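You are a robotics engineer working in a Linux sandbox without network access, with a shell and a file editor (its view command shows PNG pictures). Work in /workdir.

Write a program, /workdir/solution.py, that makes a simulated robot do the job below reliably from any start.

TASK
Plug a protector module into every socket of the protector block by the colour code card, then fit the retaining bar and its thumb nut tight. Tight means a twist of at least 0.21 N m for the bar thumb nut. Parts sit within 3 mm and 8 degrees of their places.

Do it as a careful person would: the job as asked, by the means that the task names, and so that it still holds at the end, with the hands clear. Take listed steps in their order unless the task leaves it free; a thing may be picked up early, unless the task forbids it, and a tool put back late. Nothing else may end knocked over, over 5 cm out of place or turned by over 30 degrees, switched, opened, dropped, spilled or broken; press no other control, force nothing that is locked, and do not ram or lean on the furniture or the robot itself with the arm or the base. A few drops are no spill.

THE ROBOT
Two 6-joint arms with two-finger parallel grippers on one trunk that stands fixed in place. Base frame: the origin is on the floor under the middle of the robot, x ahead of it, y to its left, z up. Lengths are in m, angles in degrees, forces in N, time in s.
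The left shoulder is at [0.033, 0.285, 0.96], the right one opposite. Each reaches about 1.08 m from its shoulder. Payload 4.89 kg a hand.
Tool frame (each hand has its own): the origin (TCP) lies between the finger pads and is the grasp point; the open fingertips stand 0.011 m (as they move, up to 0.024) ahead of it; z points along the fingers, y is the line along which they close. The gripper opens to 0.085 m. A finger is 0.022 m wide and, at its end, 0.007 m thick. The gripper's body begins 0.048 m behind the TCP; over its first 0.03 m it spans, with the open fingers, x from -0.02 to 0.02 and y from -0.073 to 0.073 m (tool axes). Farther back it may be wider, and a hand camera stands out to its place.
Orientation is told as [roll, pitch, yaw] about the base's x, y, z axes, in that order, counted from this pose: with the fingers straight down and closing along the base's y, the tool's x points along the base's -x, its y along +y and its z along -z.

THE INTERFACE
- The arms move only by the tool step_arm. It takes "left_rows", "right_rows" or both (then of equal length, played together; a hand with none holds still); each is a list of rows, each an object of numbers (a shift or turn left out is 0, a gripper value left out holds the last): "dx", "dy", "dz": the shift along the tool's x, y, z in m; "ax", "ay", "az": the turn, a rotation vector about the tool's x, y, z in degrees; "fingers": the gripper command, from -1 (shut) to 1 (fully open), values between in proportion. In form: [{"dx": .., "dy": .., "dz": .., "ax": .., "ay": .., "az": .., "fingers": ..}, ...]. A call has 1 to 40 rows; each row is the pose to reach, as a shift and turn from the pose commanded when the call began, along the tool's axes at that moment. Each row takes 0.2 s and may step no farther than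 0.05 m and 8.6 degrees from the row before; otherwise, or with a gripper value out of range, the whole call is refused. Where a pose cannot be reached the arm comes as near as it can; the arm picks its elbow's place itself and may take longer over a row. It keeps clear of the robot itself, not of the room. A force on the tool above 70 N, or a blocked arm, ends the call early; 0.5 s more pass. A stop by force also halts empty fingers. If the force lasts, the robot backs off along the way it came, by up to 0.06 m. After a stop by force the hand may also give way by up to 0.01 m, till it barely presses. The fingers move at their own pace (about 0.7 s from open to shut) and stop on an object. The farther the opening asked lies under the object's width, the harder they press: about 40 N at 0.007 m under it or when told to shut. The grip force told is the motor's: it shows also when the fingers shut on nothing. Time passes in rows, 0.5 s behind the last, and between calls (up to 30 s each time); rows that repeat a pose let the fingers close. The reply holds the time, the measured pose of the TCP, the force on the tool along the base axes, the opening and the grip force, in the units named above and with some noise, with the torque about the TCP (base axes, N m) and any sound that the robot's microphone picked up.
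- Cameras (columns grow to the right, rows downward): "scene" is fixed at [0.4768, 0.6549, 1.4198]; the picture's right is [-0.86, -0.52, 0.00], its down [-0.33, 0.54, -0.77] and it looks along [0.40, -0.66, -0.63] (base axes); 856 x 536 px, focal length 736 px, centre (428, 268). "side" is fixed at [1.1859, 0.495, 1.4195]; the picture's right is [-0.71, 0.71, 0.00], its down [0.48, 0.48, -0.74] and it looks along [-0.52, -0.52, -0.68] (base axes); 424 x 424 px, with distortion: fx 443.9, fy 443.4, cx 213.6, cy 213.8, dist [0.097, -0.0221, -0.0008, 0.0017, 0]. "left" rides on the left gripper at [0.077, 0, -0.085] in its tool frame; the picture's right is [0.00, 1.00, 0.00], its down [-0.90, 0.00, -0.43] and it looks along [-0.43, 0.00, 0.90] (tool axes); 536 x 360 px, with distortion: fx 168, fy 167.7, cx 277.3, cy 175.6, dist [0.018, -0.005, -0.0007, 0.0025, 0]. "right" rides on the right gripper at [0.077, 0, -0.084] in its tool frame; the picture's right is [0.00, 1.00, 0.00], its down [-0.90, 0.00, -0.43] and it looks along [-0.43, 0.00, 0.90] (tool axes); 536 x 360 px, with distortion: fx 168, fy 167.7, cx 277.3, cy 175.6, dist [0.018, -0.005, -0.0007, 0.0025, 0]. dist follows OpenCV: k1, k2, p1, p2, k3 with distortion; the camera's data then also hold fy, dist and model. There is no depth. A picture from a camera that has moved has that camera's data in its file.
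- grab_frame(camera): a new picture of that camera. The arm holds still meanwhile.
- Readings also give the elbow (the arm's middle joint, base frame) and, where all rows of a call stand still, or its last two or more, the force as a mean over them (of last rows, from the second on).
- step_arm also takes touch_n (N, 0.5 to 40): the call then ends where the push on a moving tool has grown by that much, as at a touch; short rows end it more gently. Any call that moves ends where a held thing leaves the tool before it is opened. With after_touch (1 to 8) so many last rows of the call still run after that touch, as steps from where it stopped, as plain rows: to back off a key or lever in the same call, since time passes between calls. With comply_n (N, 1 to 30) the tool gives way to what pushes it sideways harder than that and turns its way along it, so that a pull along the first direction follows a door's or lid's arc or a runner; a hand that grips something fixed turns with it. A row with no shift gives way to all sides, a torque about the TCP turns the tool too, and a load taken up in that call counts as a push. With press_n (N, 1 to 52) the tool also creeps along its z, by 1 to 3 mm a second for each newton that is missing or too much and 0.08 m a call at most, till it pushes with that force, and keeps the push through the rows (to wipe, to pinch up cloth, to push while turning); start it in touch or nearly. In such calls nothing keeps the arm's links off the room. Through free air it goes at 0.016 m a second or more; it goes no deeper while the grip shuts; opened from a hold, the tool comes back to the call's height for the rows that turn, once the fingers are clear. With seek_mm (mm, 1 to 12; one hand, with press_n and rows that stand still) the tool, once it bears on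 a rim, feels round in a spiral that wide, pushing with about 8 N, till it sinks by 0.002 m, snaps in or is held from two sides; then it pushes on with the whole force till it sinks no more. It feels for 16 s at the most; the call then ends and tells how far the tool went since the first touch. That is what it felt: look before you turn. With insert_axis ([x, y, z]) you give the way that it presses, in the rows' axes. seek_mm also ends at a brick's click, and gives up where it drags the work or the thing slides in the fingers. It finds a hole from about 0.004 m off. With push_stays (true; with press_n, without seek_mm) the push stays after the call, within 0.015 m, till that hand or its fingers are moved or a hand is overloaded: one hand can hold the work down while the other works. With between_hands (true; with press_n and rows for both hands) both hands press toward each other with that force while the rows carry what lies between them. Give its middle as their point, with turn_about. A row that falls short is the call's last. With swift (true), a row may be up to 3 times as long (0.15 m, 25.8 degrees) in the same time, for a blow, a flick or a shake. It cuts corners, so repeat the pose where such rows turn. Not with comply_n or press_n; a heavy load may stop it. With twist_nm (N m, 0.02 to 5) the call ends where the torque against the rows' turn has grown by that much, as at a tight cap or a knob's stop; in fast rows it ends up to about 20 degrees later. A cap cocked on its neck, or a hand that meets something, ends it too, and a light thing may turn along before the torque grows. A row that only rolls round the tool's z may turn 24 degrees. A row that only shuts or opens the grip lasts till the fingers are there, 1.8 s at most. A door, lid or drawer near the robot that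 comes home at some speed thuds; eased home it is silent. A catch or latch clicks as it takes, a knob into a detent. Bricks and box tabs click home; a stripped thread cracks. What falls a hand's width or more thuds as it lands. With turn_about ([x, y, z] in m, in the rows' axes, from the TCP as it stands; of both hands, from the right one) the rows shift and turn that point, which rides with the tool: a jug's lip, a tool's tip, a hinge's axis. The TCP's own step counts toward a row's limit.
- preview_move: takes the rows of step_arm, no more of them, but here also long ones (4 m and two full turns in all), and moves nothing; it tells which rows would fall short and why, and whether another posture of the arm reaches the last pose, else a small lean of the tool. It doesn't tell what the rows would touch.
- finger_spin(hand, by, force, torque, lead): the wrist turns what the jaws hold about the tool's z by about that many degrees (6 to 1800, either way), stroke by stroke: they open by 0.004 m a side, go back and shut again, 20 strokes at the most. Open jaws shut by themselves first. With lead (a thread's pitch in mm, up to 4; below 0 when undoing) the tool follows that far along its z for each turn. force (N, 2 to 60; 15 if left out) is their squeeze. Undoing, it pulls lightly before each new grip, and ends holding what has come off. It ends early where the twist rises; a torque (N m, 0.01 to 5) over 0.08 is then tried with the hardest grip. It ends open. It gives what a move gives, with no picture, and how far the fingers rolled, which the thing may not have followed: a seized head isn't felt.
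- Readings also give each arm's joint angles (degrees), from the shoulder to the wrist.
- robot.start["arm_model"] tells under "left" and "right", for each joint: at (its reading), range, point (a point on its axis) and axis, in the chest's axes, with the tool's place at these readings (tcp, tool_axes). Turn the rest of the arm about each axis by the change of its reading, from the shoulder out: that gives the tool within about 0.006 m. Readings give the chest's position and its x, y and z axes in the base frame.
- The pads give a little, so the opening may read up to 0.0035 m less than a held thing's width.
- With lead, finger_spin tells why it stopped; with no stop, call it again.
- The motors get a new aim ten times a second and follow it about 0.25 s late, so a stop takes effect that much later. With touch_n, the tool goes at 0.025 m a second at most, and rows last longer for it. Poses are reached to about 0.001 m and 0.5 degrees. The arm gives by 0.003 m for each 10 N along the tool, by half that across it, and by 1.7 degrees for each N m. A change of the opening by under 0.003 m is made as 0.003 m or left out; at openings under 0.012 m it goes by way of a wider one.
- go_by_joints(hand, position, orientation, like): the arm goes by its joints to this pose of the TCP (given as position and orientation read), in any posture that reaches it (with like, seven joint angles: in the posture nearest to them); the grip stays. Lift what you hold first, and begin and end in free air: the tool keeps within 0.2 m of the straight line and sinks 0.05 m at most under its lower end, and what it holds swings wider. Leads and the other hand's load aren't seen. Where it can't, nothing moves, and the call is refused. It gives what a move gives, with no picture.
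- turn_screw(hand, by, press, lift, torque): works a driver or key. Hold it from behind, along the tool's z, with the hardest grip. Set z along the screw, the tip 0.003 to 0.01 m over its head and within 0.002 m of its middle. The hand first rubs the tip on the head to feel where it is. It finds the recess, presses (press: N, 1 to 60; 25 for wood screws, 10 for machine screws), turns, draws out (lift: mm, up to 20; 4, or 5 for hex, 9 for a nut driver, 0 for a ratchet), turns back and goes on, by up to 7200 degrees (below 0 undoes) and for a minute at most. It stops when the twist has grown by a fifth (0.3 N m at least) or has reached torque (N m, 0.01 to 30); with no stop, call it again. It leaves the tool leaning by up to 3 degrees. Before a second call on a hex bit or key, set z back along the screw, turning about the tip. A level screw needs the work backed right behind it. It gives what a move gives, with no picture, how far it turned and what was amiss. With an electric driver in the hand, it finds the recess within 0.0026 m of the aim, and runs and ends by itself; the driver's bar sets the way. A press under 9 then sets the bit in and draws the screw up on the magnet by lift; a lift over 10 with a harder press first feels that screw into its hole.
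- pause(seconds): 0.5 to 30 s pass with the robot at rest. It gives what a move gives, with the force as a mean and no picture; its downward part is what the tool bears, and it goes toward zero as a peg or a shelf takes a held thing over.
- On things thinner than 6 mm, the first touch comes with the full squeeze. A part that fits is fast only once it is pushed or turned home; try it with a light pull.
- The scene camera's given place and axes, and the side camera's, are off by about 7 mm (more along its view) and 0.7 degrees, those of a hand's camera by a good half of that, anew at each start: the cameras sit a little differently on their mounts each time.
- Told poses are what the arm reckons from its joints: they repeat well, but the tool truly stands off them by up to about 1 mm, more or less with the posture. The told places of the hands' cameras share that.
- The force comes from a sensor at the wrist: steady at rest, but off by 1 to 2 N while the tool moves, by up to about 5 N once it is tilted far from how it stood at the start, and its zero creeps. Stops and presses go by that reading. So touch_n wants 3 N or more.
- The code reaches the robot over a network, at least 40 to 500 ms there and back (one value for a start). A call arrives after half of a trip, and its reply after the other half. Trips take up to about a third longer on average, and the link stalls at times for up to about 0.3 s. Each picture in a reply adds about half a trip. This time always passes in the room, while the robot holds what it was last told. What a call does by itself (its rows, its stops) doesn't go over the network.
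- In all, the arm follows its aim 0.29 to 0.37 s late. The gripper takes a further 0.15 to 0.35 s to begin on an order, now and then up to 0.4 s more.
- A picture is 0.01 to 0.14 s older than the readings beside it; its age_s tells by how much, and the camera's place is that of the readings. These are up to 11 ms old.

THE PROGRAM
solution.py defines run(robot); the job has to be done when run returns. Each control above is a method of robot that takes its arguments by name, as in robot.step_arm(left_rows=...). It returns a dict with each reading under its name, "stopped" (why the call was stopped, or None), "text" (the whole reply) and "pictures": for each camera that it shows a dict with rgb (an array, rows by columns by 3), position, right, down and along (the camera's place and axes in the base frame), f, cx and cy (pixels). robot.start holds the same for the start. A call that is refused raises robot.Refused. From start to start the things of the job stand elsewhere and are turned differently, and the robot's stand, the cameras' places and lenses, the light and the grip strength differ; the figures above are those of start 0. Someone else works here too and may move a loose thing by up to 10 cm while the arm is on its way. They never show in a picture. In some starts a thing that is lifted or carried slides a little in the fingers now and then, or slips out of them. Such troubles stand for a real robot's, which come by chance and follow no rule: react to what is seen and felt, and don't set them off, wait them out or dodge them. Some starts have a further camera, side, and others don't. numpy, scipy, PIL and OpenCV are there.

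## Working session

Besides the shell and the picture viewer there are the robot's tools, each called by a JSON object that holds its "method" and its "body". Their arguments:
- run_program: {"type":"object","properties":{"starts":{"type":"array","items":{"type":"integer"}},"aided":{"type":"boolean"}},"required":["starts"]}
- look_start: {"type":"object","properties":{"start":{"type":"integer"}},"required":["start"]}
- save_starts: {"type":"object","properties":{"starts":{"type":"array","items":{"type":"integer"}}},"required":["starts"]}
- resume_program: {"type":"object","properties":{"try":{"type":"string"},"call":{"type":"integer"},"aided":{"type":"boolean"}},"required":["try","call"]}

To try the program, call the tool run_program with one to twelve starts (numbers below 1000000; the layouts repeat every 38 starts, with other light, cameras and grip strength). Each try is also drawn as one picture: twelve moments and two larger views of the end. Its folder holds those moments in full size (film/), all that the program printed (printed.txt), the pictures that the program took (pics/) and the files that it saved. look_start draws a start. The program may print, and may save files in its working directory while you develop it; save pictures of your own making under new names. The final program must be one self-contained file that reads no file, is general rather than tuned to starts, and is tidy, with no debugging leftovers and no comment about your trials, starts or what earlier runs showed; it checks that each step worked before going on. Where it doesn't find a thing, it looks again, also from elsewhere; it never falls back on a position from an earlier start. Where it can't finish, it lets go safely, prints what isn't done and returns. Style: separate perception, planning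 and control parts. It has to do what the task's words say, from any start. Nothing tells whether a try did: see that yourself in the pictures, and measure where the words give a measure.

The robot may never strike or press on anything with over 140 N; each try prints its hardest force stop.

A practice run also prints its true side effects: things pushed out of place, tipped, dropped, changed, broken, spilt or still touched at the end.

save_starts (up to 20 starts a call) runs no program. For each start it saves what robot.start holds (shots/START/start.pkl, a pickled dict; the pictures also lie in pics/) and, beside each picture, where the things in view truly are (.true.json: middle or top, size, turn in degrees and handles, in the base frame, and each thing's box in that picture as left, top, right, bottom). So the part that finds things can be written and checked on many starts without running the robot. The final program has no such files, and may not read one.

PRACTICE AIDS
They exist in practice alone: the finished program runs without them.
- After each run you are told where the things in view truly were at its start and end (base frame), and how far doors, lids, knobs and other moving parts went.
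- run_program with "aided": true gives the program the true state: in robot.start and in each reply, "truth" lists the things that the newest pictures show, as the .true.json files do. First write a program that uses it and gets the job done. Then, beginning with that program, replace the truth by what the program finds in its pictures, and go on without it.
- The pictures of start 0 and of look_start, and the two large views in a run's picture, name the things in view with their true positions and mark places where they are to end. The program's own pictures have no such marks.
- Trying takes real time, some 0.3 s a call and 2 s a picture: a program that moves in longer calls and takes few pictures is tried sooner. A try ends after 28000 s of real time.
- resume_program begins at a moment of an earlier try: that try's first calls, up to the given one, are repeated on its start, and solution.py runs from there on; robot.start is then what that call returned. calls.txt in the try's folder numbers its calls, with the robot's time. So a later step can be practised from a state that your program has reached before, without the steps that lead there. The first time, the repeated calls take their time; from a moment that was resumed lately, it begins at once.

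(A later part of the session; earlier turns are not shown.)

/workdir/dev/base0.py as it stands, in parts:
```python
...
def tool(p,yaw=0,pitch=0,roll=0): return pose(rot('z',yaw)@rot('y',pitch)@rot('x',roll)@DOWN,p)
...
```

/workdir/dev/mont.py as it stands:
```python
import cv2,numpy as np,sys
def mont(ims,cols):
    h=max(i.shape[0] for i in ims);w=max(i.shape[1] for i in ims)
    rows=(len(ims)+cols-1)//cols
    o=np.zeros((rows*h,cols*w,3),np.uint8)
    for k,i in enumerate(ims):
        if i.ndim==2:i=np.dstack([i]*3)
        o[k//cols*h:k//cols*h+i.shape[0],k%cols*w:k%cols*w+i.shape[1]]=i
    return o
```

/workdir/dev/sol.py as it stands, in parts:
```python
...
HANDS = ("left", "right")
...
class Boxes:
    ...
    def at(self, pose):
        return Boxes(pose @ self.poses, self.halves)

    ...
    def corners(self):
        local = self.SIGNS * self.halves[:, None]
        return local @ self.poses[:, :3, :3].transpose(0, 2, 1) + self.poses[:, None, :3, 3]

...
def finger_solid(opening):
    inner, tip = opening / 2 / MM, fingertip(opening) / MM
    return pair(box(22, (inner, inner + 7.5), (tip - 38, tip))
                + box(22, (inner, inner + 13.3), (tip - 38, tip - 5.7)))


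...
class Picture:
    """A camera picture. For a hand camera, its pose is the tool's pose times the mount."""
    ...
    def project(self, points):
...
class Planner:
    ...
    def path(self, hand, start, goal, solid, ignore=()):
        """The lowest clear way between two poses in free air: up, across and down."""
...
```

{"method": "run_program", "body": {"starts": [1,4,19,20,21,27,30,36], "aided": true}}

```text
start 1: the program ran to its end; ended at 96 s after 60 calls; force stops 0; side effects: none; picture: runs/007_start1/film.png
truly, at the start (base frame, m): protector block middle [0.783, 0.055, 0.77], turned -90.0 degrees; retaining bar middle [0.919, -0.203, 0.753], turned -87.0 degrees; protector module middle [0.721, -0.102, 0.748], turned -67.0 degrees; protector module middle [0.783, -0.263, 0.768], turned -90.0 degrees; protector module middle [0.683, -0.162, 0.748], turned 145.0 degrees; protector module middle [0.783, -0.179, 0.768], turned -90.0 degrees; protector module middle [0.825, -0.221, 0.768], turned -90.0 degrees; protector module middle [0.741, -0.221, 0.768], turned -90.0 degrees; protector module middle [0.783, -0.221, 0.768], turned -90.0 degrees; protector module middle [0.685, -0.279, 0.748], turned 10.0 degrees; protector module middle [0.862, -0.269, 0.748], turned -175.0 degrees; protector module middle [0.825, -0.137, 0.768], turned -90.0 degrees; protector module middle [0.783, -0.137, 0.768], turned -90.0 degrees; protector module middle [0.865, -0.169, 0.748], turned 167.0 degrees; bar thumb nut middle [0.839, -0.348, 0.752], turned -124.0 degrees; module holder middle [0.783, -0.2, 0.75], turned -90.0 degrees
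truly, at the end (base frame, m): protector block middle [0.783, 0.055, 0.77], turned -90.0 degrees; retaining bar middle [0.919, -0.203, 0.753], turned -87.0 degrees; protector module middle [0.721, -0.102, 0.748], turned -67.0 degrees; protector module middle [0.783, -0.263, 0.768], turned -90.0 degrees; protector module middle [0.683, -0.162, 0.748], turned 145.0 degrees; protector module middle [0.783, -0.179, 0.768], turned -90.0 degrees; protector module middle [0.825, -0.221, 0.768], turned -90.0 degrees; protector module middle [0.741, -0.221, 0.768], turned -90.0 degrees; protector module middle [0.783, -0.221, 0.768], turned -90.0 degrees; protector module middle [0.685, -0.279, 0.748], turned 10.0 degrees; protector module middle [0.862, -0.269, 0.748], turned -175.0 degrees; protector module middle [0.825, -0.137, 0.768], turned -90.0 degrees; protector module middle [0.783, -0.137, 0.768], turned -90.0 degrees; protector module middle [0.865, -0.169, 0.748], turned 167.0 degrees; bar thumb nut middle [0.839, -0.348, 0.752], turned -124.0 degrees; module holder middle [0.783, -0.2, 0.75], turned -90.0 degrees

start 4: the program ran to its end; ended at 113 s after 60 calls; force stops 0; side effects: none; picture: runs/007_start4/film.png
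truly, at the start (base frame, m): protector block middle [0.783, 0.105, 0.77], turned -90.0 degrees; retaining bar middle [0.9, -0.16, 0.753], turned -90.0 degrees; protector module middle [0.685, -0.016, 0.748], turned 118.0 degrees; protector module middle [0.783, -0.213, 0.768], turned -90.0 degrees; protector module middle [0.741, -0.129, 0.768], turned -90.0 degrees; protector module middle [0.783, -0.129, 0.768], turned -90.0 degrees; protector module middle [0.862, -0.162, 0.748], turned -169.0 degrees; protector module middle [0.681, -0.141, 0.748], turned -111.0 degrees; protector module middle [0.783, -0.171, 0.768], turned -90.0 degrees; protector module middle [0.741, -0.213, 0.768], turned -90.0 degrees; protector module middle [0.825, -0.213, 0.768], turned -90.0 degrees; protector module middle [0.86, -0.11, 0.748], turned 9.0 degrees; protector module middle [0.8, -0.046, 0.748], turned -100.0 degrees; protector module middle [0.825, -0.129, 0.768], turned -90.0 degrees; bar thumb nut middle [0.832, -0.296, 0.752], turned -79.0 degrees; module holder middle [0.783, -0.15, 0.75], turned -90.0 degrees
truly, at the end (base frame, m): protector block middle [0.783, 0.105, 0.77], turned -90.0 degrees; retaining bar middle [0.9, -0.16, 0.753], turned -90.0 degrees; protector module middle [0.685, -0.016, 0.748], turned 118.0 degrees; protector module middle [0.783, -0.213, 0.768], turned -90.0 degrees; protector module middle [0.741, -0.129, 0.768], turned -90.0 degrees; protector module middle [0.783, -0.129, 0.768], turned -90.0 degrees; protector module middle [0.862, -0.162, 0.748], turned -169.0 degrees; protector module middle [0.681, -0.141, 0.748], turned -111.0 degrees; protector module middle [0.783, -0.171, 0.768], turned -90.0 degrees; protector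 module middle [0.741, -0.213, 0.768], turned -90.0 degrees; protector module middle [0.825, -0.213, 0.768], turned -90.0 degrees; protector module middle [0.86, -0.11, 0.748], turned 9.0 degrees; protector module middle [0.8, -0.046, 0.748], turned -100.0 degrees; protector module middle [0.825, -0.129, 0.768], turned -90.0 degrees; bar thumb nut middle [0.832, -0.296, 0.752], turned -79.0 degrees; module holder middle [0.783, -0.15, 0.75], turned -90.0 degrees

start 19: the program ran to its end; ended at 92 s after 52 calls; force stops 0; side effects: none; picture: runs/007_start19/film.png
truly, at the start (base frame, m): protector block middle [0.883, 0.255, 0.77], turned -90.0 degrees; retaining bar middle [1.005, -0.001, 0.753], turned -86.0 degrees; protector module middle [0.846, 0.078, 0.768], turned -97.0 degrees; protector module middle [0.872, -0.052, 0.768], turned -97.0 degrees; protector module middle [0.841, 0.037, 0.768], turned -97.0 degrees; protector module middle [0.883, 0.031, 0.768], turned -97.0 degrees; protector module middle [0.973, -0.019, 0.748], turned 0.0 degrees; protector module middle [0.836, -0.005, 0.768], turned -97.0 degrees; protector module middle [0.878, -0.01, 0.768], turned -97.0 degrees; protector module middle [0.847, -0.097, 0.748], turned 88.0 degrees; protector module middle [0.952, -0.061, 0.748], turned -14.0 degrees; protector module middle [0.93, 0.068, 0.768], turned -97.0 degrees; protector module middle [0.888, 0.073, 0.768], turned -97.0 degrees; protector module middle [0.925, 0.026, 0.768], turned -97.0 degrees; bar thumb nut middle [0.934, -0.133, 0.752], turned 48.0 degrees; module holder middle [0.88, 0.011, 0.75], turned -97.0 degrees
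truly, at the end (base frame, m): protector block middle [0.883, 0.255, 0.77], turned -90.0 degrees; retaining bar middle [1.005, -0.001, 0.753], turned -86.0 degrees; protector module middle [0.846, 0.078, 0.768], turned -97.0 degrees; protector module middle [0.872, -0.052, 0.768], turned -97.0 degrees; protector module middle [0.841, 0.037, 0.768], turned -97.0 degrees; protector module middle [0.883, 0.031, 0.768], turned -97.0 degrees; protector module middle [0.973, -0.019, 0.748], turned 0.0 degrees; protector module middle [0.836, -0.005, 0.768], turned -97.0 degrees; protector module middle [0.878, -0.01, 0.768], turned -97.0 degrees; protector module middle [0.847, -0.097, 0.748], turned 88.0 degrees; protector module middle [0.952, -0.061, 0.748], turned -14.0 degrees; protector module middle [0.93, 0.068, 0.768], turned -97.0 degrees; protector module middle [0.888, 0.073, 0.768], turned -97.0 degrees; protector module middle [0.925, 0.026, 0.768], turned -97.0 degrees; bar thumb nut middle [0.934, -0.133, 0.752], turned 48.0 degrees; module holder middle [0.88, 0.011, 0.75], turned -97.0 degrees

start 20: the program ran to its end; ended at 121 s after 56 calls; force stops 0; side effects: none; picture: runs/007_start20/film.png
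truly, at the start (base frame, m): protector block middle [0.833, 0.205, 0.77], turned -90.0 degrees; retaining bar middle [0.964, -0.041, 0.753], turned -92.0 degrees; protector module middle [0.791, 0.013, 0.768], turned -90.0 degrees; protector module middle [0.833, -0.113, 0.768], turned -90.0 degrees; protector module middle [0.745, 0.009, 0.748], turned 7.0 degrees; protector module middle [0.833, -0.029, 0.768], turned -90.0 degrees; protector module middle [0.914, -0.095, 0.748], turned 158.0 degrees; protector module middle [0.791, -0.071, 0.768], turned -90.0 degrees; protector module middle [0.833, -0.071, 0.768], turned -90.0 degrees; protector module middle [0.791, -0.113, 0.768], turned -90.0 degrees; protector module middle [0.875, -0.113, 0.768], turned -90.0 degrees; protector module middle [0.894, 0.05, 0.748], turned -105.0 degrees; protector module middle [0.833, 0.013, 0.768], turned -90.0 degrees; protector module middle [0.909, -0.045, 0.748], turned -2.0 degrees; bar thumb nut middle [0.897, -0.173, 0.752], turned 22.0 degrees
truly, at the end (base frame, m): protector block middle [0.79, 0.27, 0.77], turned -90.0 degrees; retaining bar middle [0.964, -0.041, 0.753], turned -92.0 degrees; protector module middle [0.791, 0.013, 0.768], turned -90.0 degrees; protector module middle [0.833, -0.113, 0.768], turned -90.0 degrees; protector module middle [0.745, 0.009, 0.748], turned 7.0 degrees; protector module middle [0.833, -0.029, 0.768], turned -90.0 degrees; protector module middle [0.914, -0.095, 0.748], turned 158.0 degrees; protector module middle [0.791, -0.071, 0.768], turned -90.0 degrees; protector module middle [0.833, -0.071, 0.768], turned -90.0 degrees; protector module middle [0.791, -0.113, 0.768], turned -90.0 degrees; protector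 module middle [0.875, -0.113, 0.768], turned -90.0 degrees; protector module middle [0.894, 0.05, 0.748], turned -105.0 degrees; protector module middle [0.833, 0.013, 0.768], turned -90.0 degrees; protector module middle [0.909, -0.045, 0.748], turned -2.0 degrees; bar thumb nut middle [0.897, -0.173, 0.752], turned 22.0 degrees; module holder middle [0.833, -0.05, 0.75], turned -90.0 degrees

start 21: the program ran to its end; ended at 97 s after 52 calls; force stops 0; side effects: none; picture: runs/007_start21/film.png
truly, at the start (base frame, m): protector block middle [0.869, 0.322, 0.77], turned 90.0 degrees; retaining bar middle [1.006, -0.033, 0.753], turned -94.0 degrees; protector module middle [0.858, 0.144, 0.748], turned 136.0 degrees; protector module middle [0.883, -0.063, 0.768], turned -90.0 degrees; protector module middle [0.841, 0.021, 0.768], turned -90.0 degrees; protector module middle [0.883, 0.021, 0.768], turned -90.0 degrees; protector module middle [0.968, -0.043, 0.748], turned 167.0 degrees; protector module middle [0.807, -0.007, 0.748], turned 0.0 degrees; protector module middle [0.883, -0.021, 0.768], turned -90.0 degrees; protector module middle [0.841, -0.063, 0.768], turned -90.0 degrees; protector module middle [0.925, -0.063, 0.768], turned -90.0 degrees; protector module middle [0.925, 0.063, 0.768], turned -90.0 degrees; protector module middle [0.883, 0.063, 0.768], turned -90.0 degrees; protector module middle [0.925, 0.021, 0.768], turned -90.0 degrees; bar thumb nut middle [0.887, -0.128, 0.752], turned 76.0 degrees
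truly, at the end (base frame, m): protector block middle [0.869, 0.322, 0.77], turned 90.0 degrees; retaining bar middle [1.006, -0.033, 0.753], turned -94.0 degrees; protector module middle [0.858, 0.144, 0.748], turned 136.0 degrees; protector module middle [0.883, -0.063, 0.768], turned -90.0 degrees; protector module middle [0.841, 0.021, 0.768], turned -90.0 degrees; protector module middle [0.883, 0.021, 0.768], turned -90.0 degrees; protector module middle [0.968, -0.043, 0.748], turned 167.0 degrees; protector module middle [0.807, -0.007, 0.748], turned 0.0 degrees; protector module middle [0.883, -0.021, 0.768], turned -90.0 degrees; protector module middle [0.841, -0.063, 0.768], turned -90.0 degrees; protector module middle [0.925, -0.063, 0.768], turned -90.0 degrees; protector module middle [0.925, 0.063, 0.768], turned -90.0 degrees; protector module middle [0.883, 0.063, 0.768], turned -90.0 degrees; protector module middle [0.925, 0.021, 0.768], turned -90.0 degrees; bar thumb nut middle [0.887, -0.128, 0.752], turned 76.0 degrees; module holder middle [0.883, 0.0, 0.75], turned -90.0 degrees

start 27: the program ran to its end; ended at 119 s after 52 calls; force stops 0; side effects: none; picture: runs/007_start27/film.png
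truly, at the start (base frame, m): protector block middle [0.883, 0.105, 0.77], turned -90.0 degrees; retaining bar middle [1.019, -0.172, 0.753], turned -90.0 degrees; protector module middle [0.803, -0.065, 0.748], turned -26.0 degrees; protector module middle [0.896, -0.231, 0.768], turned -91.0 degrees; protector module middle [0.855, -0.147, 0.768], turned -91.0 degrees; protector module middle [0.897, -0.147, 0.768], turned -91.0 degrees; protector module middle [0.939, -0.19, 0.768], turned -91.0 degrees; protector module middle [0.855, -0.189, 0.768], turned -91.0 degrees; protector module middle [0.897, -0.189, 0.768], turned -91.0 degrees; protector module middle [0.854, -0.231, 0.768], turned -91.0 degrees; protector module middle [0.938, -0.232, 0.768], turned -91.0 degrees; protector module middle [0.973, -0.043, 0.748], turned -174.0 degrees; protector module middle [0.933, -0.056, 0.75], turned -172.0 degrees; protector module middle [0.939, -0.148, 0.768], turned -91.0 degrees; bar thumb nut middle [0.898, -0.295, 0.752], turned -55.0 degrees
truly, at the end (base frame, m): protector block middle [0.883, 0.105, 0.77], turned -90.0 degrees; retaining bar middle [1.019, -0.172, 0.753], turned -90.0 degrees; protector module middle [0.803, -0.065, 0.748], turned -26.0 degrees; protector module middle [0.896, -0.231, 0.768], turned -91.0 degrees; protector module middle [0.855, -0.147, 0.768], turned -91.0 degrees; protector module middle [0.897, -0.147, 0.768], turned -91.0 degrees; protector module middle [0.939, -0.19, 0.768], turned -91.0 degrees; protector module middle [0.855, -0.189, 0.768], turned -91.0 degrees; protector module middle [0.897, -0.189, 0.768], turned -91.0 degrees; protector module middle [0.854, -0.231, 0.768], turned -91.0 degrees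; protector module middle [0.938, -0.232, 0.768], turned -91.0 degrees; protector module middle [0.973, -0.043, 0.748], turned -174.0 degrees; protector module middle [0.933, -0.056, 0.75], turned -172.0 degrees; protector module middle [0.939, -0.148, 0.768], turned -91.0 degrees; bar thumb nut middle [0.898, -0.295, 0.752], turned -55.0 degrees; module holder middle [0.897, -0.168, 0.75], turned -91.0 degrees

start 30: the program ran to its end; ended at 97 s after 56 calls; force stops 0; side effects: none; picture: runs/007_start30/film.png
truly, at the start (base frame, m): protector block middle [0.863, 0.164, 0.77], turned 79.0 degrees; retaining bar middle [1.015, -0.095, 0.753], turned -88.0 degrees; protector module middle [0.806, -0.013, 0.748], turned -47.0 degrees; protector module middle [0.883, -0.163, 0.768], turned -90.0 degrees; protector module middle [0.841, -0.079, 0.768], turned -90.0 degrees; protector module middle [0.883, -0.079, 0.768], turned -90.0 degrees; protector module middle [0.925, -0.121, 0.768], turned -90.0 degrees; protector module middle [0.841, -0.121, 0.768], turned -90.0 degrees; protector module middle [0.883, -0.121, 0.768], turned -90.0 degrees; protector module middle [0.86, -0.214, 0.748], turned 57.0 degrees; protector module middle [0.947, -0.199, 0.748], turned 93.0 degrees; protector module middle [0.956, 0.002, 0.748], turned 91.0 degrees; protector module middle [0.883, -0.037, 0.768], turned -90.0 degrees; protector module middle [0.925, -0.079, 0.768], turned -90.0 degrees; bar thumb nut middle [0.854, -0.243, 0.752], turned -34.0 degrees; colour code card middle [1.006, 0.165, 0.79], turned -90.0 degrees
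truly, at the end (base frame, m): protector block middle [0.863, 0.164, 0.77], turned 79.0 degrees; retaining bar middle [1.015, -0.095, 0.753], turned -88.0 degrees; protector module middle [0.806, -0.013, 0.748], turned -47.0 degrees; protector module middle [0.883, -0.163, 0.768], turned -90.0 degrees; protector module middle [0.841, -0.079, 0.768], turned -90.0 degrees; protector module middle [0.883, -0.079, 0.768], turned -90.0 degrees; protector module middle [0.925, -0.121, 0.768], turned -90.0 degrees; protector module middle [0.841, -0.121, 0.768], turned -90.0 degrees; protector module middle [0.883, -0.121, 0.768], turned -90.0 degrees; protector module middle [0.86, -0.214, 0.748], turned 57.0 degrees; protector module middle [0.947, -0.199, 0.748], turned 93.0 degrees; protector module middle [0.956, 0.002, 0.748], turned 91.0 degrees; protector module middle [0.883, -0.037, 0.768], turned -90.0 degrees; protector module middle [0.925, -0.079, 0.768], turned -90.0 degrees; bar thumb nut middle [0.854, -0.243, 0.752], turned -34.0 degrees; module holder middle [0.883, -0.1, 0.75], turned -90.0 degrees

start 36: the program ran to its end; ended at 96 s after 52 calls; force stops 0; side effects: none; picture: runs/007_start36/film.png
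truly, at the start (base frame, m): protector block middle [0.883, 0.055, 0.77], turned -90.0 degrees; retaining bar middle [1.014, -0.217, 0.753], turned -93.0 degrees; protector module middle [0.801, -0.136, 0.748], turned 20.0 degrees; protector module middle [0.883, -0.263, 0.768], turned -90.0 degrees; protector module middle [0.841, -0.179, 0.768], turned -90.0 degrees; protector module middle [0.883, -0.179, 0.768], turned -90.0 degrees; protector module middle [0.925, -0.221, 0.768], turned -90.0 degrees; protector module middle [0.841, -0.221, 0.768], turned -90.0 degrees; protector module middle [0.883, -0.221, 0.768], turned -90.0 degrees; protector module middle [0.841, -0.263, 0.768], turned -90.0 degrees; protector module middle [0.961, -0.251, 0.748], turned 170.0 degrees; protector module middle [0.961, -0.112, 0.748], turned -175.0 degrees; protector module middle [0.883, -0.137, 0.768], turned -90.0 degrees; protector module middle [0.925, -0.179, 0.768], turned -90.0 degrees; bar thumb nut middle [0.92, -0.325, 0.752], turned 10.0 degrees; module holder middle [0.883, -0.2, 0.75], turned -90.0 degrees
truly, at the end (base frame, m): protector block middle [0.883, 0.055, 0.77], turned -90.0 degrees; retaining bar middle [1.014, -0.217, 0.753], turned -93.0 degrees; protector module middle [0.801, -0.136, 0.748], turned 20.0 degrees; protector module middle [0.883, -0.263, 0.768], turned -90.0 degrees; protector module middle [0.841, -0.179, 0.768], turned -90.0 degrees; protector module middle [0.883, -0.179, 0.768], turned -90.0 degrees; protector module middle [0.925, -0.221, 0.768], turned -90.0 degrees; protector module middle [0.841, -0.221, 0.768], turned -90.0 degrees; protector module middle [0.883, -0.221, 0.768], turned -90.0 degrees; protector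 module middle [0.841, -0.263, 0.768], turned -90.0 degrees; protector module middle [0.961, -0.251, 0.748], turned 170.0 degrees; protector module middle [0.961, -0.112, 0.748], turned -175.0 degrees; protector module middle [0.883, -0.137, 0.768], turned -90.0 degrees; protector module middle [0.925, -0.179, 0.768], turned -90.0 degrees; bar thumb nut middle [0.92, -0.325, 0.752], turned 10.0 degrees; module holder middle [0.883, -0.2, 0.75], turned -90.0 degrees
```

```bash
cd /workdir; grep -h "CAL\|real" runs/007*/out.txt; head -24 runs/007_start19/out.txt
```

```text
CAL left 5 [-0.31  0.28 -0.92] -0.32 [-0.6 -2.2 -0.1  2.9  4.2  3.9]
CAL right 0 [ 18.86  12.32 -33.02] -3.33 [ -3.5 -23.9  19.7 -73.  -61.4 -16. ]
real 131 cpu 4
CAL left 5 [-0.11 -0.32  0.34] -0.27 [ 5.6 -4.5  1.5 -1.3  4.6 -0.3]
CAL right 5 [ 0.65 -0.67 -0.32] 0.2 [ 3.6  1.9  4.1 -0.8 -3.   9.8]
real 121 cpu 4
CAL left 5 [-0.49 -0.82 -0.02] -0.01 [-0.8  2.2  0.9  4.3  1.4  5.6]
CAL right 3 [ 0.28 -0.07  0.4 ] 0.67 [ 7.  -2.9  7.1 -2.   3.9 -9.5]
real 146 cpu 4
CAL left 5 [-0.09 -0.82  1.73] 0.04 [-2.7 -4.3 -2.1  2.7  7.9 -5.7]
CAL right 5 [-2.3  -2.94  6.17] -0.37 [ 1.7  4.2 -2.9 -1.6 -0.2 -3.1]
real 127 cpu 4
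CAL left 5 [ 0.29 -0.06  0.84] 0.41 [ 2.5 -2.6 -6.2 -5.3  1.1 -0.5]
CAL right 5 [-0.01 -0.51  1.05] -0.25 [5.  1.2 6.8 0.  0.5 7.5]
real 149 cpu 4
CAL left 5 [ 0.17 -0.42 -0.08] -0.35 [ 2.5 -1.6 -6.2  7.  -7.7  2.8]
CAL right 5 [ 0.91 -1.6   0.39] -0.5 [1.3 0.9 3.6 2.  6.5 1.7]
real 121 cpu 4
CAL left 5 [-0.37 -0.47  0.19] 0.11 [ 0.3 -3.6 -3.1 -1.5  9.6 -2.2]
CAL right 5 [-0.07 -0.25  1.39] 0.19 [-1.2  1.4 -3.6  1.7  1.5  0.4]
real 125 cpu 4
CAL left 5 [-0.08 -0.72  1.51] 0.46 [ 2.2  0.7  1.7  4.  10.2 -4.4]
CAL right 5 [-0.09 -0.3   1.42] -0.68 [-2.1  1.3  1.1 -1.7 -8.8 11.1]
real 145 cpu 4
right 2.7 None [-0.2  0.2  0.3  1.7 -0.  -1.7] [-0.1, 0.0, 0.1]
left 5.6 None [ 0.7  0.1 -0.1  0.   0.   0. ] [0.0, 0.0, 0.0]
0.47778522968292236 [7. 4. 0. 0. 0. 0.]
left 9.5 None [ 0.7  0.3 -0.3 -0.   0.  -1.7] [0.0, 0.0, -89.9]
0.5541577935218811 [ 4. -7.  0.  0.  0.  0.]
left 13.6 None [-0.1 -0.7  0.6  2.1  3.5  4.8] [0.0, -23.8, -0.3]
0.3094441294670105 [  7.    4.    0.    0.    0.  -17.5]
left 17.8 None [-0.  -0.1  0.3  3.5  3.5 -1.8] [-0.2, 0.2, 90.1]
0.5702564716339111 [-4.  6.  0.  0.  0.  0.]
left 21.1 None [ 0.5  0.6 -0.6 -1.   2.1 -4.9] [-10.4, -5.8, 30.8]
0.4288358986377716 [4. 6. 0. 0. 0. 0.]
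CAL left 5 [-0.11 -0.32  0.34] -0.27 [ 5.6 -4.5  1.5 -1.3  4.6 -0.3]
left 25.2 None [-0.5  0.8  1.4 -3.5 -7.   1.7] [0.2, -0.4, -0.1]
right 30.6 None [-1.6 -0.  -1.4  2.4  1.7 -0.1] [10.5, -34.5, 11.7]
0.5665070414543152 [ 5.  -3.   0.   0.   0.  17.5]
right 33.7 None [ 0.1 -0.1  0.5 -4.1 -1.9  2.1] [27.5, -24.6, -51.2]
0.4915708005428314 [ 1.  -6.   0.   0.   0.  17.5]
right 36.8 None [-0.  -0.9  0.  -0.1  3.1  1.7] [10.7, -34.4, 11.6]
0.5729109048843384 [ 5.  -3.   0.   0.   0.  17.5]
right 40.6 None [-1.1  0.3 -0.1 -1.4 -2.   1.5] [-27.1, -24.7, 111.0]
0.4137505292892456 [ 3.   5.   0.   0.   0.  17.5]
right 44.0 None [ 0.4 -1.1 -0.4 -3.9 -5.2 -0. ] [15.3, -44.3, 38.8]
0.4884926974773407 [ 8.  -1.   0.   0.   0.  17.5]
CAL right 5 [ 0.65 -0.67 -0.32] 0.2 [ 3.6  1.9  4.1 -0.8 -3.   9.8]
```

```bash
cd /workdir/dev; cat > lg.py <<'E'
import pickle,glob,sys,time
sys.path.insert(0,'/workdir/dev')
from sol import *
from mont import mont
np.set_printoptions(suppress=True,precision=2,linewidth=200)
def rundirs(pat): return sorted(glob.glob(f'/workdir/runs/{pat}'),key=lambda d:(d.split('/')[-1][:3],int(d.split('start')[-1].split('_')[0])))
def load(d):
    if not d.startswith('/'): d=rundirs(d)[-1]
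    return pickle.load(open(d+'/log.pkl','rb'))
def pics(L,mounts=None):
    P=[e for e in L if e['kind']=='pic']
    if mounts is None: mounts=dict(P[-1]['mounts'])
    out=[]
    for e in P:
        d=dict(e['data']);d['rgb']=cv2.imdecode(d['rgb'],1)
        p=Picture(d,e['cam'] if e['cam'] in HANDS else None,e['tool'],e['opening'],mounts);p.e=e;out.append(p)
    return out
def named(truth,n): return [t for t in truth if n in t['name']]
def zoom(p,c,r,s):
    M=np.array([[s,0,-(c[0]-r[0])*s],[0,s,-(c[1]-r[1])*s]],float)
    return cv2.warpAffine(p.rgb[...,::-1].astype(np.uint8),M,(int(2*r[0]*s),int(2*r[1]*s)),flags=cv2.INTER_CUBIC),(lambda uv:(np.asarray(uv)-(np.array(c)-r))*s)
def wire(im,f,p,B,col=(0,255,255)):
    for C in B.corners():
        for i in range(8):
            for b in(1,2,4):
                if not i&b:
                    uv=f(p.project(np.linspace(C[i],C[i|b],6)));cv2.polylines(im,[np.round(uv*16).astype(np.int32)],False,col,1,cv2.LINE_AA,4)
def out(ims,cols): cv2.imwrite('/workdir/v/s.png',mont(ims,cols))
E
python3 -c "
from lg import *
L=load('007_start20');last=None
for e in L:
    if e['kind']=='call':
        b=named(e['read'].get('truth',[]),'block');b=b[0]['centre'] if b else last
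        if b!=last:print(e['n'],e['read']['time'],b,e['read']['left_position'],e['read']['right_position'])
        last=b
P=pics(load('007_start19'))
M=inv(P[5].tool)@P[5].told
print(np.array([(p.told-p.tool@M)[:3,3]*1000 for p in P[5:]]).T)
ims=[]
for r,k in(('007_start19',0),('007_start1',0),('007_start1',8),('007_start36',12)):
    p=pics(load(r))[k];im,f=zoom(p,(205,250),(55,60),7);ims.append(im)
    if k==0 and r[-1]=='9':wire(im,f,p,finger_solid(p.opening).at(p.tool))
out(ims[:1]+ims[2:3],2)
"; sed -n 13,24p ../runs/007_start1/out.txt
```

```text
1 2.5 [0.833, 0.205, 0.77] [0.6039, 0.243, 1.0914] [0.4811, -0.4499, 0.9901]
47 103.6 [0.79, 0.27, 0.77] [0.4809, 0.4509, 0.991] [0.8451, 0.0843, 0.8254]
[[ 0.    0.39 -0.37  1.2  -0.12  1.33  1.59  0.96  1.53  1.4   0.1   1.54  1.38  1.62  0.39  0.52  0.27  1.65  0.55  1.92]
 [ 0.    1.05  0.39 -1.25 -0.33  0.97  1.19  1.04  0.58  0.87 -0.67 -1.04 -0.65 -0.58 -0.61 -0.59 -0.64 -0.63 -0.77 -0.51]
 [ 0.    0.2   0.15  0.09  0.29  1.17  0.51  0.9   0.91  0.7   0.23  0.69  0.57  0.72  0.24  1.12  0.18  0.99  0.66  0.96]]
left 24.7 None [-0.3  1.3 -0.3  1.7  0.   3.5] [-0.1, 0.0, -0.2]
right 29.0 None [-0.2  0.2  0.2 -3.5  3.5  0. ] [0.2, -11.8, 0.0]
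0.3330858647823334 [-30.   5.   0.   0.   0.   0.]
right 33.0 None [-0.2 -0.2  0.1 -5.2 -5.2 -0. ] [0.3, -0.3, -90.0]
0.24945023655891418 [  0.   -3.    0.    0.    0.  -17.5]
right 37.0 None [-0.8  0.  -0.4 -4.9  3.5  4.8] [0.4, -23.8, -0.3]
0.27285122871398926 [-30.    3.    0.    0.    0.   17.5]
right 41.1 None [ 0.3 -0.1  0.5  1.7  3.5 -1.7] [-0.1, 0.2, 90.1]
0.24360021948814392 [ 0.   5.   0.   0.   0.  17.5]
right 44.4 None [ 0.   0.  -0.3 -3.1 -2.7 -0.1] [27.4, -24.7, 38.9]
0.31215688586235046 [0. 5. 0. 0. 0. 0.]
CAL right 0 [ 18.86  12.32 -33.02] -3.33 [ -3.5 -23.9  19.7 -73.  -61.4 -16. ]
```

View /workdir/v/s.png

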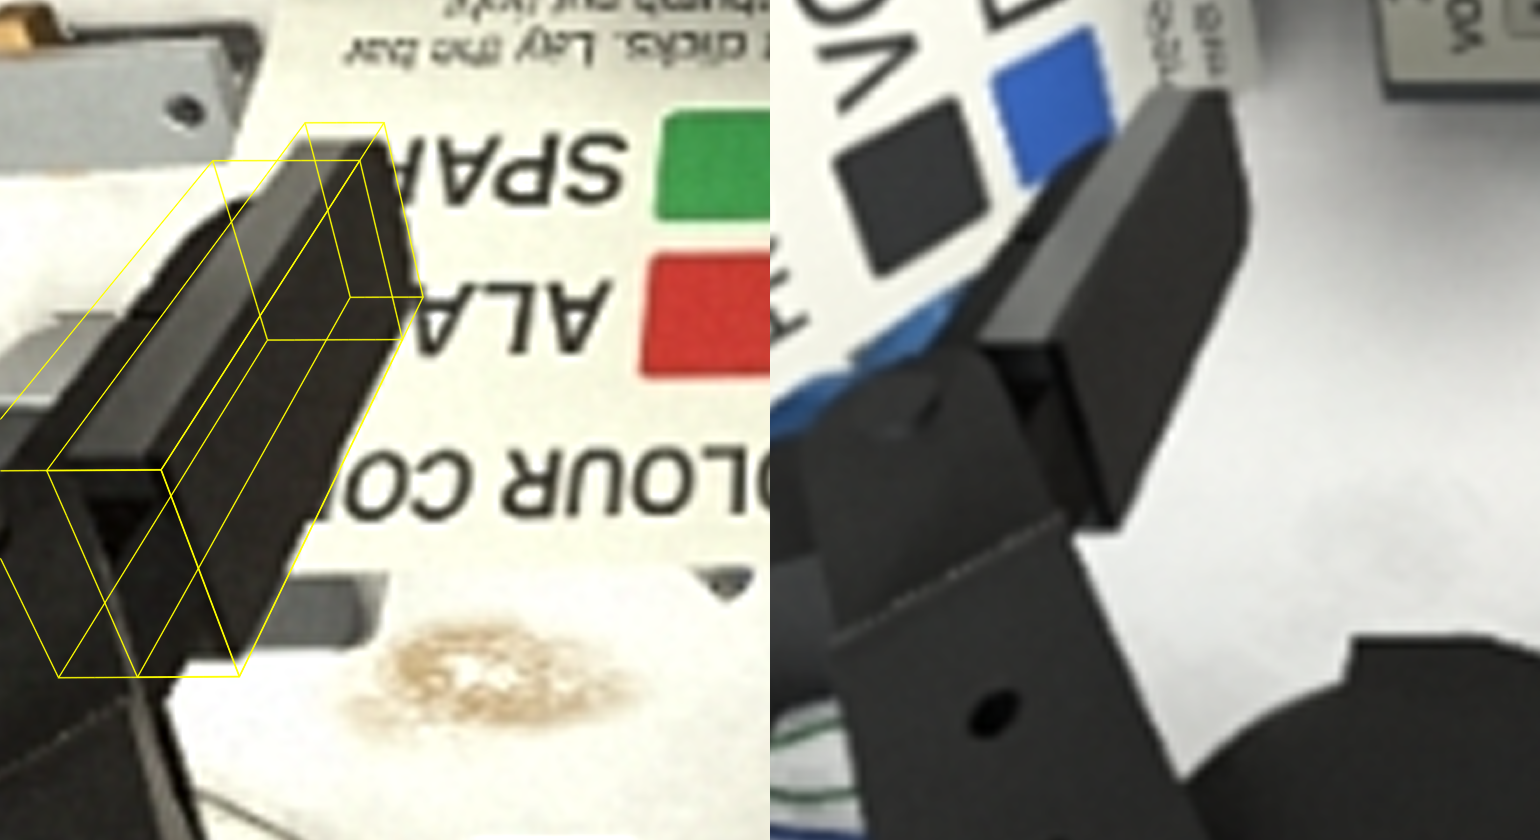

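```bash
cd /workdir; ls; ls src dev runs; wc -l src/*; cat dev/build.sh
```

```text
dev
pics
runs
shots
solution.py
src
start0
v
dev:
base0.py
build.sh
cam.py
e1.py
e2.py
e3.py
e4.py
g1.py
lg.py
logger.py
mont.py
show.py
sol.py
tr.py

runs:
003_start0
004_start0
005_start1
006_start0
006_start1
006_start19
007_start1
007_start19
007_start20
007_start21
007_start27
007_start30
007_start36
007_start4

src:
10_geometry.py
15_parts.py
20_picture.py
22_block.py
40_kinematics.py
42_planner.py
60_control.py
  155 src/10_geometry.py
   50 src/15_parts.py
  159 src/20_picture.py
   87 src/22_block.py
   65 src/40_kinematics.py
   81 src/42_planner.py
   87 src/60_control.py
  684 total
#!/bin/bash
cd /workdir; cat src/[0-9]*.py > dev/sol.py
```

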